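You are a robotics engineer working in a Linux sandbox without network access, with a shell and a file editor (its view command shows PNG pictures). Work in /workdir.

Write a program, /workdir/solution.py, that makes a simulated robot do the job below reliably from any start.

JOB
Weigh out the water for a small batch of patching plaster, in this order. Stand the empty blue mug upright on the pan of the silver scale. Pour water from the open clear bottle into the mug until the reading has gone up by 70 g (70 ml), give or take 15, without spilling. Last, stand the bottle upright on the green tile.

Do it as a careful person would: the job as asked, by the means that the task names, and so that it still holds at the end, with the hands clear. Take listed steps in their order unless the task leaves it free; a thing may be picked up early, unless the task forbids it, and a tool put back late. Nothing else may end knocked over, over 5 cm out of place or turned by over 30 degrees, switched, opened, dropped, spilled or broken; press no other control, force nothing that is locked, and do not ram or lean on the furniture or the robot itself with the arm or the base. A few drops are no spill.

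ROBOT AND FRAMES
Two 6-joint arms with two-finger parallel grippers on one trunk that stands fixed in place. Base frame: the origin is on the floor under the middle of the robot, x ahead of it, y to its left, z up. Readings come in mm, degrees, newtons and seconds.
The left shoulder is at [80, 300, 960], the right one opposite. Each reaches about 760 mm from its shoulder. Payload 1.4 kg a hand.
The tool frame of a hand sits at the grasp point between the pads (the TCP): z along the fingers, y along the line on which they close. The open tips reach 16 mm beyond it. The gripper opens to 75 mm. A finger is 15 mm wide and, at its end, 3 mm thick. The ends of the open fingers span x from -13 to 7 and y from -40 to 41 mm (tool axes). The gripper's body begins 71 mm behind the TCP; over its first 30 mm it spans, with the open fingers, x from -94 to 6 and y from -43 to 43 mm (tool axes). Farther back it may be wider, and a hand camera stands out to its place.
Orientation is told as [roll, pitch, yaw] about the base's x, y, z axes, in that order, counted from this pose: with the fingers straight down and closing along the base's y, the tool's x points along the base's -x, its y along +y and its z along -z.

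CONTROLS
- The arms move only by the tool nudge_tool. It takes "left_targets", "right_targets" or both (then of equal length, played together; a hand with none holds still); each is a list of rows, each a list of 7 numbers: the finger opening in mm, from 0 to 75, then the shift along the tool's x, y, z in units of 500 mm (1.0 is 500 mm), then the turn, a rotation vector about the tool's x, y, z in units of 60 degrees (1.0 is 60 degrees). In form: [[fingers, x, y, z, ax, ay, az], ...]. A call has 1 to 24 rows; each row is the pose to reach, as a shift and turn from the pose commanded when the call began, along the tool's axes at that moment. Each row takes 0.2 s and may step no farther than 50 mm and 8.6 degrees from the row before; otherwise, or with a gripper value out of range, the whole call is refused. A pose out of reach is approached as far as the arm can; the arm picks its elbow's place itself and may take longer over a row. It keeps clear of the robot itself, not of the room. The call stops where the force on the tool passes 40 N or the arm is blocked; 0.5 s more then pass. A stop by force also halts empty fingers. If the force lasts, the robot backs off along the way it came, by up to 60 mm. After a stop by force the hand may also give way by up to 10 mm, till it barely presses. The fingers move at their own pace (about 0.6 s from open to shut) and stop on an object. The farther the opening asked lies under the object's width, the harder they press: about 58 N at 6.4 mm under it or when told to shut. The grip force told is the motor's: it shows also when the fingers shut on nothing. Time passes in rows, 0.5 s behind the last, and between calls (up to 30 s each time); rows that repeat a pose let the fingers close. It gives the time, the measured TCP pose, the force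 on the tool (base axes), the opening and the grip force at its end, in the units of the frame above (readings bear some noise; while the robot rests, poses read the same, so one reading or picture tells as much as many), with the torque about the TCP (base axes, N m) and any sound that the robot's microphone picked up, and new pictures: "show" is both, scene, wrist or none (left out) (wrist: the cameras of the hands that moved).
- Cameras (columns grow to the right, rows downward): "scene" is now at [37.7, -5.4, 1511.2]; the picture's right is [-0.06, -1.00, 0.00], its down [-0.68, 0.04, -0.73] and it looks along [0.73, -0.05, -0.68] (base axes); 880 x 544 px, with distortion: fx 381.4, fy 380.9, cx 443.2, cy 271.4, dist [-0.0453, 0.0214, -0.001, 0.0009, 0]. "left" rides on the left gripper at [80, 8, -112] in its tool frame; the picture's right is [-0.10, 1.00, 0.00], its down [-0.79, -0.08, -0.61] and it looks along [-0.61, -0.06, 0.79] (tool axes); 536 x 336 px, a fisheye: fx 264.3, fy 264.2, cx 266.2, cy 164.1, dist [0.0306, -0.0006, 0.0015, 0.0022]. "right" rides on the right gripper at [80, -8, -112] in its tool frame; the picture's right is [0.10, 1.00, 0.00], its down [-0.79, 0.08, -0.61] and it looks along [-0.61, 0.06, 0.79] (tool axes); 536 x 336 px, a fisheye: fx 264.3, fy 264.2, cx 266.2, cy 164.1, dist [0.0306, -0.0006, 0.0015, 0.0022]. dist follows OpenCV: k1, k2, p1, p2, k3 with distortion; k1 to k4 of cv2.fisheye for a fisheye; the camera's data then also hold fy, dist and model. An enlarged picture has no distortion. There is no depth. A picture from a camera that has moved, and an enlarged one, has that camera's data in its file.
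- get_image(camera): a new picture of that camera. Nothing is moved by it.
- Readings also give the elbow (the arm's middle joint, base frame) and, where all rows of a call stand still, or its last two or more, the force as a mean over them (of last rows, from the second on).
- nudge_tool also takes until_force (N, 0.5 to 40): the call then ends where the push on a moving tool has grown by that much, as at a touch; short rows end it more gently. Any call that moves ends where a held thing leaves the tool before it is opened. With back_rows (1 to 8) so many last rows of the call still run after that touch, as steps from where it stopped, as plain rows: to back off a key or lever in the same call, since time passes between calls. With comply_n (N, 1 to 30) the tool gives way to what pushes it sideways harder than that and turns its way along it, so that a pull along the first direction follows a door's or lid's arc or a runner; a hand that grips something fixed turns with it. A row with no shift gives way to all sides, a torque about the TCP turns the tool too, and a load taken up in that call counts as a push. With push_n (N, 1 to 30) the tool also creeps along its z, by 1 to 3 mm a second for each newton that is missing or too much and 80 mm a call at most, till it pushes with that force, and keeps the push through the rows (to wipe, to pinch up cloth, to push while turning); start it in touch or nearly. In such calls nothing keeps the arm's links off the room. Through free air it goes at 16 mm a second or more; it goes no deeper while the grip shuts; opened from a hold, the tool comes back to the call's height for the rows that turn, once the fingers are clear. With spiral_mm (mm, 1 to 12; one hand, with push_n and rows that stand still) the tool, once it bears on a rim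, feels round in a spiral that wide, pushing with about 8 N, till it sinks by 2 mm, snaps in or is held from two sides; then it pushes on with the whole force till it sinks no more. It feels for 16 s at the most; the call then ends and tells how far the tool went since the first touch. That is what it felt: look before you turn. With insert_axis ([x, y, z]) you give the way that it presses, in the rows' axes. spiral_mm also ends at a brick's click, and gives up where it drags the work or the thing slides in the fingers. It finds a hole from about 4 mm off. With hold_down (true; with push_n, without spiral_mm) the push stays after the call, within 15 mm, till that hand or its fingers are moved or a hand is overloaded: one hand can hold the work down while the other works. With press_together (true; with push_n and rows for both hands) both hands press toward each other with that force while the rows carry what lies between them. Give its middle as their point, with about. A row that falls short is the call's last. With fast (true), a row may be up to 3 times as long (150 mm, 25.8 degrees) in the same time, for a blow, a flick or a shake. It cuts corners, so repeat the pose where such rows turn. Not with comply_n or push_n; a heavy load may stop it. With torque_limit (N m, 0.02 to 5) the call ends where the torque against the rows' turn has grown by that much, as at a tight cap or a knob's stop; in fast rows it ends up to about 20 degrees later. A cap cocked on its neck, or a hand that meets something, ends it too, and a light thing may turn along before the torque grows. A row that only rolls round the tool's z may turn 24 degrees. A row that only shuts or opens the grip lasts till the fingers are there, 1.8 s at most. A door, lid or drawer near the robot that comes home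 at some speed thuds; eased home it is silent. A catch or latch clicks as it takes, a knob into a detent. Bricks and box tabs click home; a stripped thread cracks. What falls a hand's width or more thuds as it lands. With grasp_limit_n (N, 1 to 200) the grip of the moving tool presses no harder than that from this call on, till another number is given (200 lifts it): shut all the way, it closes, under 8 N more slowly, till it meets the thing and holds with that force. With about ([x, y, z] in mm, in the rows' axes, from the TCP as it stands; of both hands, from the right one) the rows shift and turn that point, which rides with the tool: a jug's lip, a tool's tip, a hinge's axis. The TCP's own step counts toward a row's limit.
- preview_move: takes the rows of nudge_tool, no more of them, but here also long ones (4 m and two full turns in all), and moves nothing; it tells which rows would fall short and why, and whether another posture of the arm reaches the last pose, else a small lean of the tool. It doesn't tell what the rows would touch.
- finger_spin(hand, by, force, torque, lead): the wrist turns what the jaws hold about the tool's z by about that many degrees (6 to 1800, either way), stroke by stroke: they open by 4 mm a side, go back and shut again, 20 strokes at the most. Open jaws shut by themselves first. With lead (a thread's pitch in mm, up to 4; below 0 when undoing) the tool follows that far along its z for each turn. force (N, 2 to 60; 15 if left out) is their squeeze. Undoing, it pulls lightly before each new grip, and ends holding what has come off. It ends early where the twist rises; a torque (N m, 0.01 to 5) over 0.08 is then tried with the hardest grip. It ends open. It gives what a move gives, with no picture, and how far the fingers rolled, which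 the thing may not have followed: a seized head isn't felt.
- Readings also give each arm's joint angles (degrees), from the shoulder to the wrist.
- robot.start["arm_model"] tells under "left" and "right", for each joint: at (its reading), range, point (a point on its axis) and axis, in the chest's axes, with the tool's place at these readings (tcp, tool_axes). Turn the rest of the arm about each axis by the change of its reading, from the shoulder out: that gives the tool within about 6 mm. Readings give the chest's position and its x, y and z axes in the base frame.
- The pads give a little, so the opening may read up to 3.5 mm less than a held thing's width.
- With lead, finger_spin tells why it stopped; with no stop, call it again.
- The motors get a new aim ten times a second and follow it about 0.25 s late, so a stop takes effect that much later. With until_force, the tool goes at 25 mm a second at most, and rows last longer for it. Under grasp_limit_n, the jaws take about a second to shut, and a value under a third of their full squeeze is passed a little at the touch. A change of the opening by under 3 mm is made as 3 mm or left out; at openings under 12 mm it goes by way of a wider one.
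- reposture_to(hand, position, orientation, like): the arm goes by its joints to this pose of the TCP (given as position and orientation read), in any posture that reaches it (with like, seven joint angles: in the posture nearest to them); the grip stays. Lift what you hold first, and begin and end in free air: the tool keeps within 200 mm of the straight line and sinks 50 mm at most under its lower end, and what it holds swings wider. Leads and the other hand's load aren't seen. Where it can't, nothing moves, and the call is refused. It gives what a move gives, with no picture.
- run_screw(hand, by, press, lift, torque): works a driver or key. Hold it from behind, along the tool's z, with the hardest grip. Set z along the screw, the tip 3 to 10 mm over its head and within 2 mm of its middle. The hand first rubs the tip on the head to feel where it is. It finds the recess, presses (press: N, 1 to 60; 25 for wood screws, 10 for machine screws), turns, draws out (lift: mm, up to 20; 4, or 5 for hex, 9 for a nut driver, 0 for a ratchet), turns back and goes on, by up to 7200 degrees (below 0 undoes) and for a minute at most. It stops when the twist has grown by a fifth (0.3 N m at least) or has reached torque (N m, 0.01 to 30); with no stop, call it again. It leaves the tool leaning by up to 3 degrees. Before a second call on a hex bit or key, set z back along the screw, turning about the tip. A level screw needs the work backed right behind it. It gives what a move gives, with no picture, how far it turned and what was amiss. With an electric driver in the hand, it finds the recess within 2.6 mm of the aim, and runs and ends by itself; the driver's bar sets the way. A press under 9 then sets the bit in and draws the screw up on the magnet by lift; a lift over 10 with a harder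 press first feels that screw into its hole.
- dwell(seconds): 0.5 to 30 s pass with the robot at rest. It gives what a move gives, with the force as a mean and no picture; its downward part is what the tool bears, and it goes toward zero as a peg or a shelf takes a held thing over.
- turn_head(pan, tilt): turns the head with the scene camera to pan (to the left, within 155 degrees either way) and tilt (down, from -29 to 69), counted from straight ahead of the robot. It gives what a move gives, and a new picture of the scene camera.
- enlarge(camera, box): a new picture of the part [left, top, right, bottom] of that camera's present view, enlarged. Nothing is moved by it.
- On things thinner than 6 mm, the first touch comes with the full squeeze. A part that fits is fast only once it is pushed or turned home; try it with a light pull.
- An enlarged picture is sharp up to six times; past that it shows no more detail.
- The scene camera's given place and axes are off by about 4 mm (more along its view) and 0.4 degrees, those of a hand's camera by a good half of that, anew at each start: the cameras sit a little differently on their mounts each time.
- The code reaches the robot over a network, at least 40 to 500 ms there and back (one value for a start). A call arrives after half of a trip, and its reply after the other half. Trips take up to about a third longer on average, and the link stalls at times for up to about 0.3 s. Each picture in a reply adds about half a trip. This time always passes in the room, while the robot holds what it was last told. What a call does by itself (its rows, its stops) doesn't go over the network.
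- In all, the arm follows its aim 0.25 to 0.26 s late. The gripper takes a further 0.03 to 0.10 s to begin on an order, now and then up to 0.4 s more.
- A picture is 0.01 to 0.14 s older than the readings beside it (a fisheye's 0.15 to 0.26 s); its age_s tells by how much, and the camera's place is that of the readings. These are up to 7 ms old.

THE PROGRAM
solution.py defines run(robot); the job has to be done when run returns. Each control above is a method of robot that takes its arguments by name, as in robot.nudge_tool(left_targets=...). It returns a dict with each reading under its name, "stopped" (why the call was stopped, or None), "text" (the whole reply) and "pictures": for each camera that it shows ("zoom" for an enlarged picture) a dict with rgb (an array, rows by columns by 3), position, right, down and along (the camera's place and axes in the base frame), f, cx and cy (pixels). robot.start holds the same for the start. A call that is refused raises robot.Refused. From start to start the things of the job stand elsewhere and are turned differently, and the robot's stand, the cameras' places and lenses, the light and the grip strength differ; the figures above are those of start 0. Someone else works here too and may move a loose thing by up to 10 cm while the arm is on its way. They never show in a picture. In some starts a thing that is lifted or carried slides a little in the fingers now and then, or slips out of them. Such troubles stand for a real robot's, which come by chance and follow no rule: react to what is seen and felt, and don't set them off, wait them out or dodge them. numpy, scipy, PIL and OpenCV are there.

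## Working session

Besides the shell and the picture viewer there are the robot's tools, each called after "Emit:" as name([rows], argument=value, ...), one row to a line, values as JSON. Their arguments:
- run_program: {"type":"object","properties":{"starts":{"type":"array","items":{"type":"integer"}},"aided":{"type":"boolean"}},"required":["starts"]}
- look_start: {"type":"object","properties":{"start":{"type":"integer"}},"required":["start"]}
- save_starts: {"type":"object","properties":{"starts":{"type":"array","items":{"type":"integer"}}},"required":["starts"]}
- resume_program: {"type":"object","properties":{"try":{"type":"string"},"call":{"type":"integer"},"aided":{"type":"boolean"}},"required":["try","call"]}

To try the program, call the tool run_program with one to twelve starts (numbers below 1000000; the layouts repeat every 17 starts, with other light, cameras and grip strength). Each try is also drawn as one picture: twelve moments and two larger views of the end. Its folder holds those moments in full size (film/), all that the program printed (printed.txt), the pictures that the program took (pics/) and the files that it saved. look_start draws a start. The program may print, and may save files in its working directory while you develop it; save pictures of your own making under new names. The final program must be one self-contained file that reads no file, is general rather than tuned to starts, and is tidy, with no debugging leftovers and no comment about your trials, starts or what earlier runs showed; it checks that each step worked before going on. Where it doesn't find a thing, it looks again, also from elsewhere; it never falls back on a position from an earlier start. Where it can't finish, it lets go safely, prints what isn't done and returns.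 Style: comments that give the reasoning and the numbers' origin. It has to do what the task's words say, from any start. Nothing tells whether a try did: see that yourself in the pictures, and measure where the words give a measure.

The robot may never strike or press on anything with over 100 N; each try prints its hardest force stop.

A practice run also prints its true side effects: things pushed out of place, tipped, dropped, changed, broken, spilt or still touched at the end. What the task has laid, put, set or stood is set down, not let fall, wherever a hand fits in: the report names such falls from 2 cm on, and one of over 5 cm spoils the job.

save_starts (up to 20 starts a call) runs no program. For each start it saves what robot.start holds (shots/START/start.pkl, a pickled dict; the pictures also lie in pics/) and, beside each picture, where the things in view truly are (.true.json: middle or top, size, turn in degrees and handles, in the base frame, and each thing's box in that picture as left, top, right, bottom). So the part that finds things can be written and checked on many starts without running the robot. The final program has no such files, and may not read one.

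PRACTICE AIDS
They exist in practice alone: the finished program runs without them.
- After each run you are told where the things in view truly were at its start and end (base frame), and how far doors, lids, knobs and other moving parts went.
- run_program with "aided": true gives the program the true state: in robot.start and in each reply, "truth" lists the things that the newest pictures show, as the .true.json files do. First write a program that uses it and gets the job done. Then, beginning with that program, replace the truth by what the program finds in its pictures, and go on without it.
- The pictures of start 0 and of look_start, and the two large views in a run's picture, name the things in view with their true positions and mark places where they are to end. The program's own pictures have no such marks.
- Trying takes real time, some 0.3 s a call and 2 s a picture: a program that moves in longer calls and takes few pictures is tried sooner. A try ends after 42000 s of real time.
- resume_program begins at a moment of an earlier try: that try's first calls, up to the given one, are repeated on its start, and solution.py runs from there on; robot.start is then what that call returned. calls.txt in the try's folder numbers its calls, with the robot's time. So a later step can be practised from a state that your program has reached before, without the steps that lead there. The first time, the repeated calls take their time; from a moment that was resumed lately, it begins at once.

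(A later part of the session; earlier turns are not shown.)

```bash
cd /workdir && cat src/p3_robot.py
```

```text
# ---------------------------------------------------------------- the robot

class Lost(Exception):
    """A thing isn't where it was seen, or has left the fingers; the step starts anew."""


class Link:
    """The robot's controls, with the newest value of every reading."""

    def __init__(self, robot):
        self.robot = robot
        self.readings = dict(robot.start)

    def call(self, control, **arguments):
        reply = getattr(self.robot, control)(**arguments)
        self.readings.update(reply)
        return reply


class Camera:
    """The head's camera, or the one that rides on arm."""

    def __init__(self, link, name, arm=None):
        self.link, self.name, self.arm = link, name, arm
        self.gains = white_balance(link.robot.start["pictures"][name]["rgb"])
        self.remember(link.robot.start)

    def remember(self, reply):
        self.last = Picture(reply["pictures"][self.name], self.gains)
        self.hand = self.arm.pose if self.arm else None
        return self.last

    def wide(self):
        return self.remember(self.link.call("get_image", camera=self.name))

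    def point(self, pan, tilt):
        return self.remember(self.link.call("turn_head", pan=pan, tilt=tilt))

    def zoom(self, point, radius):
        """An enlargement round a point; the whole picture if that lies out of view."""
        if self.arm:
            point = (self.hand @ self.arm.pose.inverse())(point)
        centre, half = self.last.project(point), radius * self.last.pixels_per_mm(point)
        size = np.array(self.last.rgb.shape[1::-1]) - 1
        low, high = np.clip(centre - half, 0, size), np.clip(centre + half, 0, size)
        if not self.last.contains(centre):
            return self.wide()
        box = [int(v) for v in (*low, *high)]
        reply = self.link.call("enlarge", camera=self.name, box=box)
        return Picture(reply["pictures"]["zoom"], self.gains)


def between(a, b, step, degrees):
    """Poses on the straight way from a to b, eased at both ends, in steps of at most that."""
    rotvec = rotvec_of(b.R @ a.R.T)
    count = max(1, int(np.ceil(1.3 * max(norm(b.p - a.p) / step, norm(rotvec) / degrees))))
    t = np.arange(1, count + 1) / count
    return [Pose(a.p + s * (b.p - a.p), turn(s * rotvec) @ a.R)
            for s in 0.4 * t + 0.6 * t * t * (3 - 2 * t)]


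class Arm:
    """One arm. All its poses are as it reads them, which is also how its camera sees things.

    Its joints are soft, so the pose commanded (aim) and the pose read differ by sag and
    friction. Each move keeps the present difference, and repeating a move removes the rest.
    """
    WRIST_STIFFNESS = 5.0           # N m/rad: 300 g in the level hand bend it by some 6 degrees
    LONGEST = 508.0                 # shoulder to wrist pitch joint; the links add up to 516

    def __init__(self, link, side):
        self.link, self.side = link, side
        self.outward = 1 if side == "left" else -1
        self.opening = 75.0
        self.aim = self.pose
        self.load = None
        self.camera = Camera(link, side, self)
        model = link.readings["arm_model"][side]
        points = np.array(model["point"])
        self.pitch_joint = np.array(model["tool_axes"]) @ (points[4] - model["tcp"])
        self.shoulder_offset = norm(flat(points[1] - points[0]))
        self.base = np.r_[points[0, :2], points[1, 2]] + link.readings["chest position"]

    @property
    def pose(self):
        angles = self.link.readings[self.side + "_orientation"]
        R = Rotation.from_euler("xyz", angles, degrees=True).as_matrix() @ np.diag([-1, 1, -1])
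        return Pose(self.link.readings[self.side + "_position"], R)

    @property
    def width(self):
        return self.link.readings[self.side + "_width"]

    def bearing(self, point):
        return azimuth_of(point - self.base)

    def wrist(self, pose):
        """Place and axis of the wrist's pitch joint, 74 mm behind its yaw joint."""
        yaw_joint = pose(self.pitch_joint + 74 * Z)
        axis = level(self.bearing(yaw_joint) + 90)
        return yaw_joint - 74 * unit(pose.axis - (pose.axis @ axis) * axis), axis

    def stretch(self, pose):
        """How far the wrist would be from the shoulder with the hand at pose."""
        joint, axis = self.wrist(pose)
        return norm(joint - self.base - self.shoulder_offset * np.cross(axis, UP))

    def within_reach(self, pose):
        while self.stretch(pose) > self.LONGEST:
            pose = pose - level(self.bearing(pose.p))
        return pose

    def flattened(self, pose, pivot):
        """The pose with the fingers up to 10 degrees nearer level, if that brings it in reach."""
        lift = turn(-level(self.bearing(pivot) + 90))
        for _ in range(10):
            if self.stretch(pose) > self.LONGEST - 3:
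                pose = pose.turned(lift, pivot)
        return pose

    def command(self, aims, **options):
        """Play these commanded poses. Raises Lost if the robot broke off."""
        for first in range(0, len(aims), 24):
            part = aims[first:first + 24]
            steps = [self.aim.inverse() @ aim for aim in part]
            rows = [[self.opening, *(s.p / 500).tolist(), *(rotvec_of(s.R) / 60).tolist()]
                    for s in steps]
            reply = self.link.call("nudge_tool", **{self.side + "_targets": rows}, **options)
            self.aim = part[-1]
            if reply["stopped"]:
                self.aim = self.pose
                raise Lost(f"the {self.side} arm stopped: {reply['stopped']}")

    def follow(self, poses):
        """Go through the poses, a row each; more where a row's 50 mm or 8.6 degrees won't do."""
        now = self.pose
        shift, twist = self.aim.p - now.p, self.aim.R @ now.R.T
        aims = [Pose(pose.p + shift, twist @ pose.R) for pose in map(self.within_reach, poses)]
        legs = zip([self.aim, *aims], aims)
        self.command([row for a, b in legs for row in between(a, b, 48, 8.3)])

    def move(self, *targets, step=30.0, degrees=6.0):
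        """Go straight from target to target, by step mm in each 0.2 s."""
        stops = [self.pose, *targets]
        self.follow([pose for a, b in zip(stops, targets) for pose in between(a, b, step, degrees)])

    def near(self, target, mm, degrees):
        now = self.pose
        return norm(now.p - target.p) < mm and norm(rotvec_of(now.R @ target.R.T)) < degrees

    def settle(self, target, mm=2.0, step=15.0):
        target = self.within_reach(target)
        for _ in range(4):
            if self.near(target, mm, 0.5 * mm):
                break
            self.move(target, step=step)

    def fingers(self, opening, **options):
        """Five rows at rest give the jaws the second that they need."""
        self.opening = float(opening)
        self.command([self.aim] * 5, **options)

    def bear(self, kg):
        """Tense the wrist for this much more load, so that the hand doesn't droop under it."""
        joint, axis = self.wrist(self.pose)
        torque = 9.81e-3 * kg * norm(flat(self.pose.p - joint))
        lift = turn(-axis * np.degrees(torque / self.WRIST_STIFFNESS))
        self.command(between(self.aim, self.aim.turned(lift, joint), 8, 2))

    def parked(self):
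        """Drawn in and swung outward, where it hides nothing from the head."""
        bearing = 45 * self.outward
        return Pose(self.base + 300 * level(bearing) + 160 * UP, hand_axes(bearing, 35))
```

```bash
cd /workdir && cat src/p4_job.py src/p5_run.py
```

```text
# ---------------------------------------------------------------- the job

WANTED_G, ALLOWED_G = 70, 15
ROUNDS = 14                         # the job takes three; the rest are for fresh attempts
STREAM_G = 2                        # what the falling stream's push adds to the reading

# The hand with its jaws on the bottle (tool frame): the outer edges of the body, of the fingers'
# roots, which are 27 mm thick, and of their tips; then the camera. And rings round the bottle.
HAND_POINTS = np.array(
    [[x, side * y, z]
     for end, y, z in ((-94, 45, -101), (-94, 56, -67), (-65, 56, -43), (-13, 33, 16))
     for x in np.linspace(end, 6, 6) for side in (-1, 1)]
    + [[x, y, z] for x in (70, 105) for y in (-25, 10) for z in (-100, -140)], float)
BOTTLE_POINTS = np.array([r * level(a) + h * UP for a in range(0, 360, 20) for r, h in (
    (BOTTLE_R, 0), (BOTTLE_R, 45), (BOTTLE_R, 90), (BOTTLE_R, 112), (BOTTLE_R, 135), (23, 157),
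    (MOUTH_R, 178), (MOUTH_R, BOTTLE_H))])

DRY_TILT = 54.0                     # only a bottle filled to its shoulder would run at this tilt
LAST_TILT = 108.0                   # the bottle runs empty, and the wrist's roll nears its end


def upright(pose, azimuth):
    """A frame at a round thing's foot: z along its axis, x towards azimuth."""
    return Pose(pose.p, swing(UP, pose.axis) @ turn(UP * azimuth))


def along_fingers(hold):
    """The same pose of a round thing in the tool frame, with its x towards the fingertips."""
    x = unit(Z - hold.axis[2] * hold.axis)
    return Pose(hold.p, np.column_stack([x, np.cross(hold.axis, x), hold.axis]))


class Load:
    """What a hand holds. It was taken from home, which the head had placed at seen_by_head.

    Their difference, misread, turns other places that the head sees into the arm's readings.
    """

    def __init__(self, arm, thing, home, seen_by_head):
        self.arm, self.thing, self.home = arm, thing, home
        self.hold = along_fingers(arm.pose.inverse() @ home)        # in the tool frame
        self.taken = self.hold
        self.misread = home.p - seen_by_head.p

    @property
    def slipped(self):
        """Has it moved by clearly more than the pads' give and the fits' scatter explain?"""
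        middle = self.thing.middle
        return (norm(self.hold(middle) - self.taken(middle)) > 16
                or angle_between(self.hold.axis, self.taken.axis) > 2 * self.thing.play[4])

    def stand(self, foot):
        """A truly upright frame at foot, in line with the arm, as the arm would read it."""
        bearing = self.arm.bearing(foot)
        up = turn(UP * (bearing - self.arm.bearing(self.home.p))) @ self.home.axis
        return upright(Pose(foot, swing(UP, up)), bearing)

    def hand_for(self, foot):
        return self.arm.flattened(self.stand(foot) @ self.hold.inverse(), foot)


class Job:
    def __init__(self, robot):
        self.link = Link(robot)
        self.head = Camera(self.link, "scene")
        self.left, self.right = Arm(self.link, "left"), Arm(self.link, "right")
        self.worktop = WORKTOP
        self.display = self.mug = self.tile = None      # as the head sees them
        self.empty = None           # the scale's reading with the empty mug
        self.likely = [1000 * Mug.kg]                   # what that reading may be expected to be
        self.poured, self.drained = 0, False
        self.pending, self.over = "the mug isn't on the scale", False

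    # ------------------------------------------------------------ finding things

    @property
    def pan(self):
        return self.display(PAN_FROM_DISPLAY)

    def foot_height(self, thing):
        return self.worktop + {Display: SCALE_H, Tile: TILE[2]}.get(thing, 0.0)

    def inspect(self, thing, guess):
        """The head's close look at a thing that stands near guess; None if it isn't there."""
        picture = self.head.zoom(guess(thing.middle), thing.size)
        if thing not in (Tile, Display):
            pose, share = max((locate(picture, thing, guess @ rest, (30, 30, 0), thing.slack)
                               for rest in thing.rests), key=lambda fit: fit[1])
            return pose if share > GOOD_FIT else None
        size = TILE if thing is Tile else DISPLAY
        reach = [thing.size] * 2
        starts = [guess] + green_rectangles(picture, size, guess.p, reach, thing.size / 110)
        pose, share = best_fit(picture, thing, starts[:3], STANDING)
        return pose if share > 0.6 else None        # any green band matches two sides of four

    def candidates(self, picture, thing):
        centre = np.array([560.0, 0.0, self.foot_height(thing)])
        reach = (330, 660, 0)           # all of the worktop that the arms can reach
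        if thing in (Tile, Display):
            return green_rectangles(picture, TILE if thing is Tile else DISPLAY, centre, reach, 2)
        shifts = grid(4, *reach)
        scores = np.max([search(picture, thing, rest + centre, shifts) for rest in thing.rests], 0)
        return [Pose(centre + shift) for shift in peaks(scores, shifts, 4, 50)]

    def spot(self, picture, thing):
        poses = (self.inspect(thing, guess) for guess in self.candidates(picture, thing)[:4])
        return next(filter(None, poses), None)

    def find(self, thing, known=None):
        """Look where it was known to be; else search the worktop, from several directions."""
        pose = known and self.inspect(thing, known)
        for pan, tilt in ((0, 48), (25, 45), (-25, 45), (0, 58)):
            pose = pose or self.spot(self.head.point(pan, tilt), thing)
        if not pose:
            raise Lost(f"the {thing.name} isn't to be seen on the worktop")
        return pose

    def keep_track(self, thing, known):
        """The same with an arm over it: a thing that shows nowhere else is still under that."""
        return self.inspect(thing, known) or self.spot(self.head.wide(), thing) or known

    def look(self, arm, thing, guess, first=False):
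        """The thing as the hand's camera sees it, which is how it lies to the fingers.

        The head's and the hand's views differ by up to 15 mm across and 40 mm in height, and
        one look from the next by a few mm. Any more, and someone has moved the thing.
        """
        slack, rise, jump = (FIRST_LOOK, 48, 24) if first else (NEXT_LOOK, 15, 14)
        enough = GOOD_FIT if first else 0.7 * GOOD_FIT      # close up, the hand shades the thing
        picture = arm.camera.zoom(guess(thing.middle), (1.0 if first else 0.8) * thing.size)
        pose, share = locate(picture, thing, guess, (42, 42, rise), slack)
        if share < enough or norm(flat(pose(thing.middle) - guess(thing.middle))) > jump:
            raise Lost(f"the {thing.name} isn't where it was seen")
        return pose, picture

    def weigh(self):
        """The scale's reading once it is steady."""
        before = None
        for _ in range(8):
            grams = grams_in(self.head.zoom(self.display.p, Display.size), self.display)
            if None not in (grams, before) and abs(grams - before) <= 1:
                return grams
            before = grams
            self.link.call("dwell", seconds=0.7)
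        raise Lost("the scale shows no steady reading")

    # ------------------------------------------------------------ taking and setting down

    def approach(self, arm, thing, pose, azimuth, stations):
        """Go through the stations (hand pose in the thing's frame, tolerance), looking at each."""
        for station, tolerance in stations:
            for _ in range(4):
                arm.settle(upright(pose, azimuth) @ station, 0.8 * tolerance)
                pose, _ = self.look(arm, thing, pose)
                if arm.near(upright(pose, azimuth) @ station, tolerance, tolerance):
                    break
            else:
                if not arm.near(upright(pose, azimuth) @ station, 2 * tolerance, 2 * tolerance):
                    raise Lost(f"the {arm.side} hand can't get to the {thing.name}")
        return pose

    def lift(self, load):
        arm = load.arm
        arm.fingers(0, grasp_limit_n=load.thing.squeeze)
        if not self.grips(load):
            raise Lost(f"the fingers missed the {load.thing.name}")
        arm.load = load
        arm.bear(load.thing.kg)
        arm.move(arm.pose + 30 * UP, step=10)
        self.insist_on_hold(load)

    @staticmethod
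    def grips(load):
        narrowest, widest = load.thing.gripped
        return narrowest < load.arm.width < widest

    def check_hold(self, load):
        """See how the load lies in the fingers now, for it may have slid; gives its pose."""
        hand, thing = load.arm.pose, load.thing
        if not self.grips(load):
            raise Lost(f"the {thing.name} has left the fingers")
        guess = hand @ load.hold
        picture = load.arm.camera.zoom(guess(thing.middle), 0.75 * thing.size)
        pose, share = refine(picture, thing, guess, thing.play)
        if share < 0.55:
            # Things slide downward, the bottle as far as to its neck.
            slid = locate(load.arm.camera.wide(), thing, guess - 36 * UP, (30, 30, 60), thing.play)
            if slid[1] > share + 0.15:
                pose, share = slid
        if share > GOOD_FIT:
            load.hold = along_fingers(hand.inverse() @ pose)
        return hand @ load.hold

    def insist_on_hold(self, load):
        self.check_hold(load)
        if load.slipped:
            raise Lost(f"the {load.thing.name} has slid in the fingers")

    def place(self, load, whither):
        """Stand the load on the point that whither() gives, as the arm reads it, and let go.

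        It travels level, 32 mm over that point or at its present height: sag and lean take up
        to 20 mm of that away as the arm stretches, and a short fall does least harm if it slips.
        """
        arm, gap = load.arm, 20
        for _ in range(4):
            target, foot = whither(), self.check_hold(load).p
            if norm(flat(foot - target)) < 15:
                break
            height = max(foot[2], target[2] + 32) * UP
            arm.settle(load.hand_for(flat(foot) + height), 5, step=8)
            self.check_hold(load)
            arm.move(load.hand_for(flat(target) + height), step=20)
        for _ in range(3):
            arm.settle(load.hand_for(target + gap * UP), 2.5)
            error = self.check_hold(load).p - (target + gap * UP)
            if norm(error) < 5:
                break
        self.set_down(load, gap + error[2])
        self.withdraw(arm)

    @staticmethod
    def set_down(load, gap):
        """Lower the load by about gap, until the hand no longer follows, and let go of it.

        Friction hides so light a touch in the force, but the soft wrist shows it in the height.
        """
        arm = load.arm
        expected, short = arm.pose.p[2] - gap, 0
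        for _ in range(int(gap / 4) + 14):
            before = arm.pose.p[2]
            arm.command([arm.aim - 2 * UP, arm.aim - 4 * UP])
            short = short + 1 if before - arm.pose.p[2] < 1.6 else 0
            if short >= (2 if arm.pose.p[2] < expected + 8 else 5):
                break
        arm.bear(-0.7 * load.thing.kg)
        arm.fingers(load.thing.released)
        arm.load = None

    def withdraw(self, arm):
        """Take the empty hand away from what it was at, and park it."""
        if arm.near(arm.parked(), 30, 10):
            return
        back = -level(arm.bearing(arm.pose.p))
        # The left hand has a finger inside the mug, the right one has both round the bottle.
        clear = arm.pose + (50 * UP if arm is self.left else 55 * back + 25 * UP)
        arm.move(clear, step=12)
        rise = max(self.worktop + 200 - clear.p[2], 0)
        room = np.clip(norm(flat(clear.p - arm.base)) - 300, 0, 110)
        arm.move(clear + rise * UP + room * back, arm.parked())

    def stand_by(self):
        """Stand what a hand still holds where it was taken from, and park both hands."""
        for arm, opening in ((self.left, Mug.released), (self.right, Bottle.released)):
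            if arm.load and self.grips(arm.load):
                home = arm.load.home.p
                self.place(arm.load, lambda: home)
            elif arm.opening == 0:
                arm.fingers(opening)
            arm.load = None
            self.withdraw(arm)

    def clear_the_view(self):
        """The hands may start lower than the worktop's things, so they rise before they swing."""
        for arm in (self.left, self.right):
            now = arm.pose
            raised = Pose([*now.p[:2], max(now.p[2], self.worktop + 130)],
                          turn(-20 * level(arm.bearing(now.p) + 90)) @ now.R)
            arm.move(raised, arm.parked(), step=40, degrees=7.5)

    # ------------------------------------------------------------ the mug

    @staticmethod
    def pinch(dip, side):
        """The hand's pose on the mug's left (1) or right (-1) wall, one finger inside.

        The mug is wider than the jaws open. A flat finger can't go deep: it would meet the rim.
        """
        tip_depth = min(28.0, 42 * np.tan(np.radians(dip)))
        axes = hand_axes(0, dip)
        return Pose([-2, side * (MUG_WALL_R - 1), MUG_H - tip_depth - (axes @ [7, 0, 16])[2]], axes)

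    @staticmethod
    def side_without_handle(picture, mug):
        frame = upright(mug, azimuth_of(mug.p - picture.eye))
        blue = np.float32(picture.blue()[0] > 0.15)
        left, right = (lookup(blue, picture.project(frame(
            [[0, side * y, z] for y in range(46, 78, 2) for z in range(25, 86, 4)]))).mean()
            for side in (1, -1))
        return -1 if left > right + 0.03 else 1

    def steepest_pinch(self, foot):
        """The greatest dip at which the left hand reaches a mug 20 mm over foot."""
        arm = self.left
        frame = upright(Pose(foot + 20 * UP), arm.bearing(foot))
        return max((dip for dip in range(15, 60)
                    if arm.stretch(frame @ self.pinch(dip, 1)) < arm.LONGEST), default=15)

    def mug_spot(self):
        """The pan's middle, or up to 14 mm nearer where that lies at the end of an arm's reach.

        The left hand holds the mug well to 670 mm from its shoulder, the right one pours to 725.
        """
        left, right = (norm(flat(self.pan - arm.base)) for arm in (self.left, self.right))
        return self.pan - np.clip(max(left - 640, right - 690), 0, 14) * X

    def pinch_mug(self, mug, azimuth, pinch):
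        """Bring the open fingers round the wall, from over the rim; gives the mug's pose then."""
        return self.approach(self.left, Mug, mug, azimuth, [(pinch + [-25, 0, 40], 4), (pinch, 2.5)])

    def pick_mug(self):
        arm = self.left
        # The steeper the hand, the deeper its hold. At the mug, 10 degrees are spared for the
        # readings' error; at the pan none, for there the mug may lean by as much as it lands.
        dip = np.clip(min(self.steepest_pinch(self.mug.p) - 10,
                          max(self.steepest_pinch(self.mug_spot()), 27)), 20, 40)
        lookout = (upright(self.mug, arm.bearing(self.mug.p))
                   @ Pose([-115, 0, MUG_H + 30], hand_axes(0, max(dip, 30))))
        arm.opening = 54.0
        arm.move(lookout + 60 * UP, lookout)
        mug, picture = self.look(arm, Mug, self.mug, first=True)
        pinch = self.pinch(dip, self.side_without_handle(picture, mug))
        mug = self.pinch_mug(mug, arm.bearing(mug.p), pinch)
        self.lift(Load(arm, Mug, mug, self.mug))

    def place_mug(self):
        def pan():
            self.display = self.keep_track(Display, self.display)
            return self.mug_spot() + self.left.load.misread

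        self.place(self.left.load, pan)

    def turn_mug(self, lying, by):
        """Turn the lying mug by a push on its foot's edge; along the axis, that doesn't roll it.

        The shut fingers lie across the foot like a fence, so a few mm of error don't matter.
        Resting on ends 45 mm from its middle and pushed 37 mm off it, the mug swings round a
        point 45 * 45 / 37 = 55 mm to its other side.
        """
        arm, side = self.left, np.sign(by)

        def fence(mug, ahead):
            heading = azimuth_of(mug.axis)
            tip = mug.p + ahead * level(heading) - 42 * side * level(heading + 90)
            axes = hand_axes(heading - 55 * side, 30)
            return Pose(tip - 16 * axes[:, 2], axes)

        lookout = fence(lying, -40) @ Pose(-40 * Z) + 60 * UP
        arm.opening = 54.0
        arm.move(lookout + 50 * UP, lookout)
        mug, _ = self.look(arm, Mug, lying, first=True)
        arm.fingers(0)
        arm.settle(fence(mug, -22), 3)
        pivot = mug(MUG_H / 2 * UP) + 55 * side * level(azimuth_of(mug.axis) + 90)
        way = [mug.turned(turn(UP * a), pivot) for a in np.linspace(0, by, int(abs(by) / 4))]
        arm.move(*(fence(pose, 0) for pose in way), fence(way[-1], -25), step=10)

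    def right_mug(self, lying):
        """Pinch the lying mug's upper wall with the hand rolled over, and stand it where it stood.

        The wrist bends far enough for that once the opening is turned 80 degrees from the arm.
        """
        arm, heading = self.left, azimuth_of(lying.axis)
        turned = wrap(heading - arm.bearing(lying(MUG_H / 2 * UP)))
        if abs(turned) < 80:
            self.turn_mug(lying, np.copysign(105, turned) - turned)
            return
        # The hand comes from 20 degrees above, and the more along the axis, the more that points
        # at the robot. It then clears the worktop by 40 mm, and the scale by 20.
        side, dip = -np.sign(turned), np.clip(abs(turned) - 115, 33, 60)
        azimuth, pinch = heading + 70 * side, self.pinch(dip, side)
        lookout = upright(lying, azimuth) @ (pinch + [-80, 0, 45]) + 15 * UP
        arm.opening = 54.0
        arm.move(lookout + 80 * UP, lookout)
        mug, _ = self.look(arm, Mug, lying, first=True)
        try:
            load = Load(arm, Mug, self.pinch_mug(mug, azimuth, pinch), lying)
        except Lost:
            arm.move(arm.pose + 40 * mug.axis, step=12)     # a finger may be inside
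            raise
        load.home = Pose((self.mug or Pose(self.pan)).p + load.misread)
        self.lift(load)
        self.place(load, lambda: load.home.p)

    # ------------------------------------------------------------ the bottle

    def pick_bottle(self, bottle):
        arm = self.right
        grip = Pose([3, 0, BOTTLE_GRIP_HEIGHT], hand_axes(0, BOTTLE_DIP))
        azimuth = arm.bearing(bottle.p)
        back = np.clip(norm(flat(bottle.p - arm.base)) - 240, 70, 150)
        lookout = upright(bottle, azimuth) @ (grip + [-back, 0, 35])
        arm.opening = 75.0
        arm.move(lookout + 50 * UP, lookout)
        seen, _ = self.look(arm, Bottle, bottle, first=True)
        seen = self.approach(arm, Bottle, seen, arm.bearing(seen.p),
                             [(grip + [-70, 0, 5], 3), (grip + [-35, 0, 0], 2.5), (grip, 3)])
        self.lift(Load(arm, DentedBottle, seen, bottle))

    def pouring_pose(self, mug, tilt):
        """The hand's pose with the bottle tilted to the left and its lip over the mug.

        The lip stays 12 mm short of the middle, since the stream falls ahead of it. It is as
        low as lets bottle and gripper pass 12 mm over the rim and the handle (88 mm round).
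        """
        bottle = Pose(np.zeros(3), turn(-X * tilt))
        hand = bottle @ self.right.load.hold.inverse()
        lip = bottle(BOTTLE_H * UP + MOUTH_R * Y)
        shift = -np.interp(tilt, (0, DRY_TILT), (100, 12)) * Y - lip
        points = np.vstack([bottle(BOTTLE_POINTS), hand(HAND_POINTS)]) + shift
        outside = np.maximum(np.linalg.norm(flat(points), axis=1) - 88, 0)
        lowest = np.maximum(MUG_H + 12 - 2.5 * outside, 45)
        return (upright(mug, self.right.bearing(mug.p))
                @ (hand + shift + np.max(lowest - points[:, 2]) * UP))

    def tilt_to(self, mug, tilt, extra=0.0):
        """Roll along the pouring path, 15 degrees a second; extra is added clearance."""
        now = angle_between((self.right.pose @ self.right.load.hold).axis, mug.axis)
        tilts = np.linspace(now, tilt, int(abs(tilt - now) / 3) + 2)[1:]
        start = self.right.pose.p - self.pouring_pose(mug, now).p
        self.right.follow([self.pouring_pose(mug, t) + (1 - s) * start + s * extra * UP
                           for t, s in zip(tilts, np.linspace(0, 1, len(tilts) + 1)[1:])])

    def watch(self):
        """Grams poured so far, from one picture that also shows that the mug has stayed put."""
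        picture = self.head.zoom((self.display.p + self.mug(MUG_H * UP)) / 2, 95)
        mug, share = refine(picture, Mug, self.mug, STANDING)
        if share < 0.25 or norm(flat(mug.p - self.mug.p)) > 10:
            raise Lost("the mug isn't where it stood")
        grams = grams_in(picture, self.display)
        return None if grams is None else grams - self.empty

    def trickle(self, mug, tilt):
        """Tilt on by degrees until the amount is reached or the reading is in doubt.

        A lying bottle has some 90 cm2 of surface, so a degree more frees up to 20 g, which
        run out over two or three seconds.
        """
        arm = self.right
        poured, then, stalled = self.poured, self.link.readings["time_s"], 0
        while stalled < 4:
            target = self.pouring_pose(mug, tilt)
            arm.move(target)
            if norm(flat(arm.pose.p - target.p)) > MUG_R - 15:      # the wall, and half a stream
                raise Lost("the bottle's lip isn't over the mug")
            before, poured = poured, self.watch()
            if poured is None:                      # the digits blur as they change
                poured = self.watch()
            if poured is None or poured < before - 10:
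                break
            period = self.link.readings["time_s"] - then
            rate, then = max(poured - before, 0) / period, then + period
            # Half a period to the next reading, and the link's delay, which lengthens the period.
            if poured + rate * (period - 0.5) >= WANTED_G + STREAM_G:
                break
            if rate < 3:
                self.insist_on_hold(arm.load)
            step = np.clip((WANTED_G - poured - 2.5 * rate) / 25, 0.4 if rate < 2 else 0, 1)
            tilt = min(tilt + (2 if tilt < 74 and rate < 1 else step * (rate < 8)), LAST_TILT)
            stalled = stalled + 1 if tilt == LAST_TILT and rate < 0.5 else 0
        self.drained = stalled > 0
        return tilt

    def pour(self):
        arm, load = self.right, self.right.load
        self.display = self.keep_track(Display, self.display)
        self.mug = self.keep_track(Mug, self.mug)
        if norm(flat(self.mug.p - self.pan)) > 35:
            raise Lost("the mug is no longer on the pan")
        mug = load.stand(self.mug.p + load.misread)
        arm.move(arm.pose + 30 * UP, step=15)
        self.insist_on_hold(load)
        arm.move(self.pouring_pose(mug, 0) + 15 * UP, step=20)
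        self.insist_on_hold(load)
        try:
            # From here on the hand's camera sees the mug, and so tells where the lip really is.
            self.tilt_to(mug, DRY_TILT, 15)
            mug, _ = self.look(arm, Mug, mug, first=True)
            self.insist_on_hold(load)
            arm.settle(self.pouring_pose(mug, DRY_TILT), 4)
            mug, _ = self.look(arm, Mug, mug)
            tilt = DRY_TILT
            for _ in range(5):
                tilt = self.trickle(mug, tilt)
                tilt = max(tilt - 8, DRY_TILT)
                self.tilt_to(mug, tilt, 6)
                self.poured = self.weigh() - self.empty
                if self.poured > WANTED_G - 8 or self.poured < -10 or self.drained:
                    break
        finally:
            if self.grips(load):
                self.tilt_to(mug, DRY_TILT)         # the last drops still fall into the mug
                self.tilt_to(mug, 0, 15)

    def place_bottle(self):
        def tile():
            self.tile = self.keep_track(Tile, self.tile)
            return self.tile.p + self.right.load.misread

        self.place(self.right.load, tile)

    def bottle_is_on_tile(self, bottle):
        """Its standing ring, 28 mm in radius, has to be wholly on the tile."""
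        offset = self.tile.inverse()(bottle.p)
        return abs(offset[0]) < TILE[0] / 2 - 32 and abs(offset[1]) < TILE[1] / 2 - 29

    # ------------------------------------------------------------ the whole

    def next_step(self):
        """See what is still to do, with both hands empty and parked, and do it."""
        self.stand_by()
        self.pending = "the mug isn't on the scale"
        self.display = self.find(Display, self.display)
        self.worktop = self.display.p[2] - SCALE_H
        try:
            self.mug = self.find(Mug, Pose(self.pan))
        except Lost:
            self.right_mug(self.find(LyingMug))
            return
        # The pan is 140 mm wide, so the mug's foot is wholly on it up to 30 mm off its middle.
        if norm(flat(self.mug.p - self.pan)) > 30:
            self.pick_mug()
            self.place_mug()
            return
        self.pending = "the water isn't weighed out"
        grams = self.weigh()
        if self.empty is None:
            # A display may stick at a passing value as the hand lets go. So any reading but the
            # mug's own weight counts only if it comes again after the mug is set down anew.
            if all(abs(grams - other) > 3 for other in self.likely):
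                self.pick_mug()
                self.place_mug()
                self.likely.append(grams)
                return
            self.empty = grams
        self.poured = grams - self.empty
        self.tile = self.find(Tile, self.tile)
        wanting = self.poured < WANTED_G - ALLOWED_G + 3 and not self.drained
        if not wanting:
            self.pending = "the bottle isn't on the tile"
        bottle = self.find(Bottle, Pose(self.tile.p))
        if self.bottle_is_on_tile(bottle) and not wanting:
            right = abs(self.poured - WANTED_G) <= ALLOWED_G
            self.pending = None if right else f"the mug holds {self.poured} g of water"
            self.over = True
            return
        self.pick_bottle(bottle)
        if wanting:
            self.pour()
        self.place_bottle()


def run(robot):
    job = Job(robot)
    for step in [job.clear_the_view] + ROUNDS * [job.next_step] + 3 * [job.stand_by]:
        try:
            step()
        except (Lost, robot.Refused) as trouble:
            print(f"Looking afresh, because {trouble}.")
        if job.over:
            break
    if job.pending:
        print(f"Not done: {job.pending}.")
    else:
        print(f"Done: {job.poured} g of water, from {job.empty} g to {job.empty + job.poured} g.")
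```

```bash
cd /workdir && cat src/devwrap.py src/exp_lie.py t_brief.py t_lie.py lib.py ends.py; diff tmp/src_v2/p4_job.py src/p4_job.py | head -60
```

```text
# ---- dev only
import pickle, traceback
np.set_printoptions(precision=1, suppress=True, linewidth=200)
_LOG = []; _TRUTH = {}; _OUT = open('dev.txt', 'w')
def say(*a): print(*a, file=_OUT, flush=True)
class Spy:
    def __init__(s, robot):
        s.robot = robot; s.start = robot.start; s.Refused = robot.Refused; s.t = 0
        for t in robot.start.get('truth', []): _TRUTH[t['name']] = t
        if len(robot.start.get('pictures') or {}) < 3:
            s.start = dict(robot.start, pictures={c: robot.get_image(camera=c)['pictures'][c] for c in ('scene', 'left', 'right')})
    def __getattr__(s, name):
        def f(**k):
            r = getattr(s.robot, name)(**k)
            for t in r.get('truth', []): _TRUTH[t['name']] = t
            who = '/'.join(x.name for x in traceback.extract_stack()[:-1] if x.filename.endswith('solution.py') and x.name not in ('call', 'run', '<module>', 'command', 'follow'))
            s.t = r.get('time_s', s.t)
            _LOG.append(dict(n=len(_LOG) + 1, name=name, tag=who, t=s.t, read={a: b for a, b in r.items() if a != 'pictures'}, truth=dict(_TRUTH),
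                 pics={c: {a: (b if a != 'rgb' else cv2.imencode('.png', b)[1]) for a, b in p.items()} for c, p in (r.get('pictures') or {}).items()}))
            if name == 'nudge_tool':
                h = 'left' if 'left_targets' in k else 'right'
                say(len(_LOG), 't', s.t, who, h[0], len(k[h + '_targets']), np.array(r[h + '_position']), 'F', np.array(r[h + '_contact_force']), 'w', r[h + '_width'], r[h + '_grip_force'], 'q', np.round(r[h + '_joint angles'])[3:])
            odd = [l for l in r['text'].split('\n') if 'reach' in l or 'sound' in l or 'heard' in l]
            if r.get('stopped') or odd: say('  !!', len(_LOG), r.get('stopped'), odd)
            return r
        return f
def true_pose(thing):
    t = _TRUTH.get({'Mug': 'mug', 'LyingMug': 'mug', 'Bottle': 'water bottle', 'DentedBottle': 'water bottle', 'Tile': 'wall tile', 'Display': 'tint scale pan'}[thing.__name__])
    if not t: return None
    if issubclass(thing, Mug) and t['tilt'] > 45: return np.array(t['centre']) - 19 * unit(np.array(t['handles'][0]) - t['centre']), 47.5, (t['tilt'], t['yaw'])
    if issubclass(thing, Mug): return np.array(t['centre']) - 19 * level(t['yaw']), 47.5, t['tilt']
    if issubclass(thing, Bottle): return np.array(t['centre']), 96, t['tilt']
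    if thing is Tile: return np.array(t['centre']), -4, 0
    return np.array(t['top']) - [104, 0, 0], 0, 0
_locate, _refine, _depth = locate, refine, [0]
def _note(picture, thing, fit):
    tp = true_pose(thing)
    _LOG[-1].setdefault('fits', []).append((thing.__name__, fit[0].p, fit[0].R, fit[1]))
    say('   ', len(_LOG), _LOG[-1]['tag'].split('/', 1)[-1], thing.__name__, fit[0].p, 'axis', fit[0].axis[:2] * 57.3, 'tilt %.1f q %.2f' % (fit[0].tilt, fit[1]), *(('err', fit[0](tp[1] * UP) - tp[0], 'truetilt', tp[2]) if tp else ()))
def locate(picture, thing, *a, **k):
    _depth[0] += 1
    try: fit = _locate(picture, thing, *a, **k)
    finally: _depth[0] -= 1
    _note(picture, thing, fit); return fit
def refine(picture, thing, *a, **k):
    fit = _refine(picture, thing, *a, **k)
    if not _depth[0]: _note(picture, thing, fit)
    return fit
_grams_in = grams_in
def grams_in(picture, display):
    g = _grams_in(picture, display); _LOG[-1]['grams'] = g
    say('   ', len(_LOG), 'GRAMS', g, 'tilt', _TRUTH.get('water bottle', {}).get('tilt'))
    return g
import builtins
def print(*a, **k):
    builtins.print(*a, **k)
    if 'file' not in k: builtins.print('PRINT', *a, file=_OUT, flush=True)
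_run = run
def run(robot):
    try: _run(Spy(robot))
    finally: pickle.dump(_LOG, open('log.pkl', 'wb'))


def run(robot):
    # resume test: the mug already lies; stop once it stands
    job = Job(robot)
    t = _TRUTH.get('mug')
    job.mug = Pose([540 if t and t['centre'][0] > 560 else 460, 220, 895])
    job.pick_mug = job.place_mug = lambda: setattr(job, 'over', True)
    job.head.point(0, 48)
    for k in range(5):
        try:
            job.next_step()
        except Lost as trouble:
            print(str(trouble)[:90])
        if job.over:
            print("stands")
            break
import sys,re
# brief view of dev.txt: best fit per picture, moves
for r in sys.argv[1:]:
    print('==',r);best={};out=[]
    for l in open(r+'/dev.txt'):
        m=re.match(r'\s+(\d+) (\S+) (Mug|LyingMug|Display|Tile|Bottle|DentedBottle) .* q (\S+)',l)
        if m:
            if m[3] not in('Mug','LyingMug'): continue
            k=(m[1],m[3]);q=float(m[4])
            if k not in best: best[k]=[];out.append(k)
            best[k].append((q,l))
        elif 'set_down l' not in l and 'withdraw' not in l: out.append(l)
    low=[]
    for o in out:
        if isinstance(o,tuple):
            b=sorted(best[o],reverse=True)
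            if o[1]=='Mug' and 'find' in b[0][1] and b[0][0]<0.4: low.append(b[0][0]);continue
            print(re.sub(r' \S+/zoom','',re.sub(r' +',' ',b[0][1].rstrip())),[x[0] for x in b[1:]] or '')
        else: print(re.sub(r' +',' ',re.sub(r' t \S+ (next_step/)?',' ',o.rstrip())))
    print('false standing fits max',max(low,default=0))
from lib import *
link=Link(FakeRobot(100));arm=Arm(link,'left')
def bends(pose):
    joint,axis=arm.wrist(pose);z=pose.axis;l=unit(z-(z@axis)*axis);f=np.cross(axis,UP)
    d=joint-arm.base-arm.shoulder_offset*f;D=norm(d)
    fore=-np.degrees(np.arctan2(d[2],d@f))+np.degrees(np.arccos(np.clip((252.2**2+D*D-264**2)/(2*252.2*D),-1,1)))
    return D,np.degrees(np.arctan2(-l[2],l@f))-fore-14,np.degrees(np.arcsin(z@axis)),angle_between(pose.R[:,0],np.cross(axis,l))
def options(mid,az):
    out=[]
    for side in(1,-1):
        for beta in range(10,91,5):
            for dip in (25,30,35,40,50,60):
                z=level(az);x=level(az+side*90)*np.cos(np.radians(beta))-UP*np.sin(np.radians(beta))
                fr=Pose(mid-47.5*z,np.column_stack([x,np.cross(z,x),z]));p=Job.pinch(dip,side)
                b=np.abs([bends(fr@(p+s)) for s in([0,0,0],[-25,0,40],[-100,0,45])]).max(0)
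                if b[0]<503 and b[1]<80 and b[2]<80 and b[3]<110: out.append((abs(beta-30)+2*abs(dip-35),side,beta,dip,b))
    return sorted(out,key=lambda o:o[0])
if __name__=='__main__':
  for r in (400,450,500,550,600):
    mid=arm.base*[1,1,0]+r*level(-10)+935*UP
    print(r,end=': ')
    for th in range(0,181,15):
        o=options(mid,th-10)
        print('%d:%s'%(th,'%d/%d/%d'%o[0][1:4] if o else '-'),end='  ')
    print()
  for mid,az in(([480,186,935],92),([635,290,935],37)): print(options(np.array(mid,float),az)[:1])
import numpy as np,glob
exec(''.join(open(f).read() for f in sorted(glob.glob('/workdir/src/p[1-4]*.py'))))
from dev import *
ONE=np.ones(3,np.float32)
np.set_printoptions(precision=1, suppress=True, linewidth=200)
def pose_in(l,side):
    r=l['read'];R=Rotation.from_euler('xyz',r[side+'_orientation'],degrees=True).as_matrix()@np.diag([-1,1,-1]);return Pose(r[side+'_position'],R)
class FakeRobot:
    def __init__(s,n):
        import pickle
        s.start=pickle.load(open(f'/workdir/shots/{n}/start.pkl','rb'))
def display_of(L):
    l=[l for l in L if any(f[0]=='Display' for f in l.get('fits',[]))][-1]
    f=max((f for f in l['fits'] if f[0]=='Display'),key=lambda f:f[3]);return Pose(f[1],f[2])
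def hand_at(L,n,side):
    for l in L[:n][::-1]:
        if side+'_orientation' in l['read']: return pose_in(l,side)
def overlay(run,ns,cols=4,w=340,out='tmp/a.png'):
    L=log(run) if isinstance(run,str) else run;ims=[];lab=[]
    for n in ns:
        l=L[n-1];p=Picture(pic_of(l),ONE)
        if l.get('fits'):
            f=max(l['fits'],key=lambda f:f[3]);ims.append(draw(p,globals()[f[0]],Pose(f[1],f[2]),k=1));lab.append('%d q%.2f'%(n,f[3]))
        else: ims.append(p.data['rgb']);lab.append(n)
    sheet(ims,cols,w,out,lab)

def wrap(angle): return (angle + 180.0) % 360.0 - 180.0
import sys,glob,cv2,numpy as np
from dev import sheet
ims=[];lab=[]
for r in sys.argv[1:]:
    z=sorted(glob.glob(r+'/pics/*.png'))
    for f in (z[-3],z[-4],z[-1]) if 0 else (z[-3],z[-1]):
        ims.append(cv2.imread(f)[...,::-1].copy());lab.append(r.split('start')[1])
sheet(ims,6,220,'tmp/a.png',lab)
7,13d6
< # Slack for the fits: mm along x, y, z, then degrees about x, y. The head camera's axes are good
< # to half a degree; those of a hand's camera only to the degrees by which the arm's readings err.
< STANDING = (40, 40, 8, 0.4, 0.4)
< FIRST_LOOK = (30, 30, 30, 5, 5)
< NEXT_LOOK = (15, 15, 15, 1.5, 1.5)
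< GOOD_FIT = 0.4                      # share of edges; false fits stay well under this
< 
93,94c86,88
<         if thing in (Mug, Bottle):
<             pose, share = locate(picture, thing, guess, (30, 30, 0), STANDING)
---
>         if thing not in (Tile, Display):
>             pose, share = max((locate(picture, thing, guess @ rest, (30, 30, 0), thing.slack)
>                                for rest in thing.rests), key=lambda fit: fit[1])
108c102
<         scores = search(picture, thing, Pose(centre), shifts)
---
>         scores = np.max([search(picture, thing, rest + centre, shifts) for rest in thing.rests], 0)
121c115
<             raise Lost(f"the {thing.name} isn't to be seen standing on the worktop")
---
>             raise Lost(f"the {thing.name} isn't to be seen on the worktop")
312a307,310
>     def pinch_mug(self, mug, azimuth, pinch):
>         """Bring the open fingers round the wall, from over the rim; gives the mug's pose then."""
>         return self.approach(self.left, Mug, mug, azimuth, [(pinch + [-25, 0, 40], 4), (pinch, 2.5)])
> 
325,326c323
<         mug = self.approach(arm, Mug, mug, arm.bearing(mug.p),
<                             [(pinch + [-25, 0, 40], 4), (pinch, 2.5)])
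---
>         mug = self.pinch_mug(mug, arm.bearing(mug.p), pinch)
336,341c333,383
<     def mug_is_on_pan(self):
<         """The pan is 140 mm wide, so the mug's foot is wholly on it up to 30 mm off its middle."""
<         self.display = self.find(Display, self.display)
<         self.worktop = self.display.p[2] - SCALE_H
<         self.mug = self.find(Mug, Pose(self.pan))
<         return norm(flat(self.mug.p - self.pan)) < 30
---
>     def turn_mug(self, lying, by):
>         """Turn the lying mug by a push on its foot's edge; along the axis, that doesn't roll it.
> 
>         The shut fingers lie across the foot like a fence, so a few mm of error don't matter.
>         Resting on ends 45 mm from its middle and pushed 37 mm off it, the mug swings round a
>         point 45 * 45 / 37 = 55 mm to its other side.
>         """
>         arm, side = self.left, np.sign(by)
> 
>         def fence(mug, ahead):
>             heading = azimuth_of(mug.axis)
>             tip = mug.p + ahead * level(heading) - 42 * side * level(heading + 90)
>             axes = hand_axes(heading - 55 * side, 30)
>             return Pose(tip - 16 * axes[:, 2], axes)
> 
>         lookout = fence(lying, -40) @ Pose(-40 * Z) + 60 * UP
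>         arm.opening = 54.0
>         arm.move(lookout + 50 * UP, lookout)
>         mug, _ = self.look(arm, Mug, lying, first=True)
```

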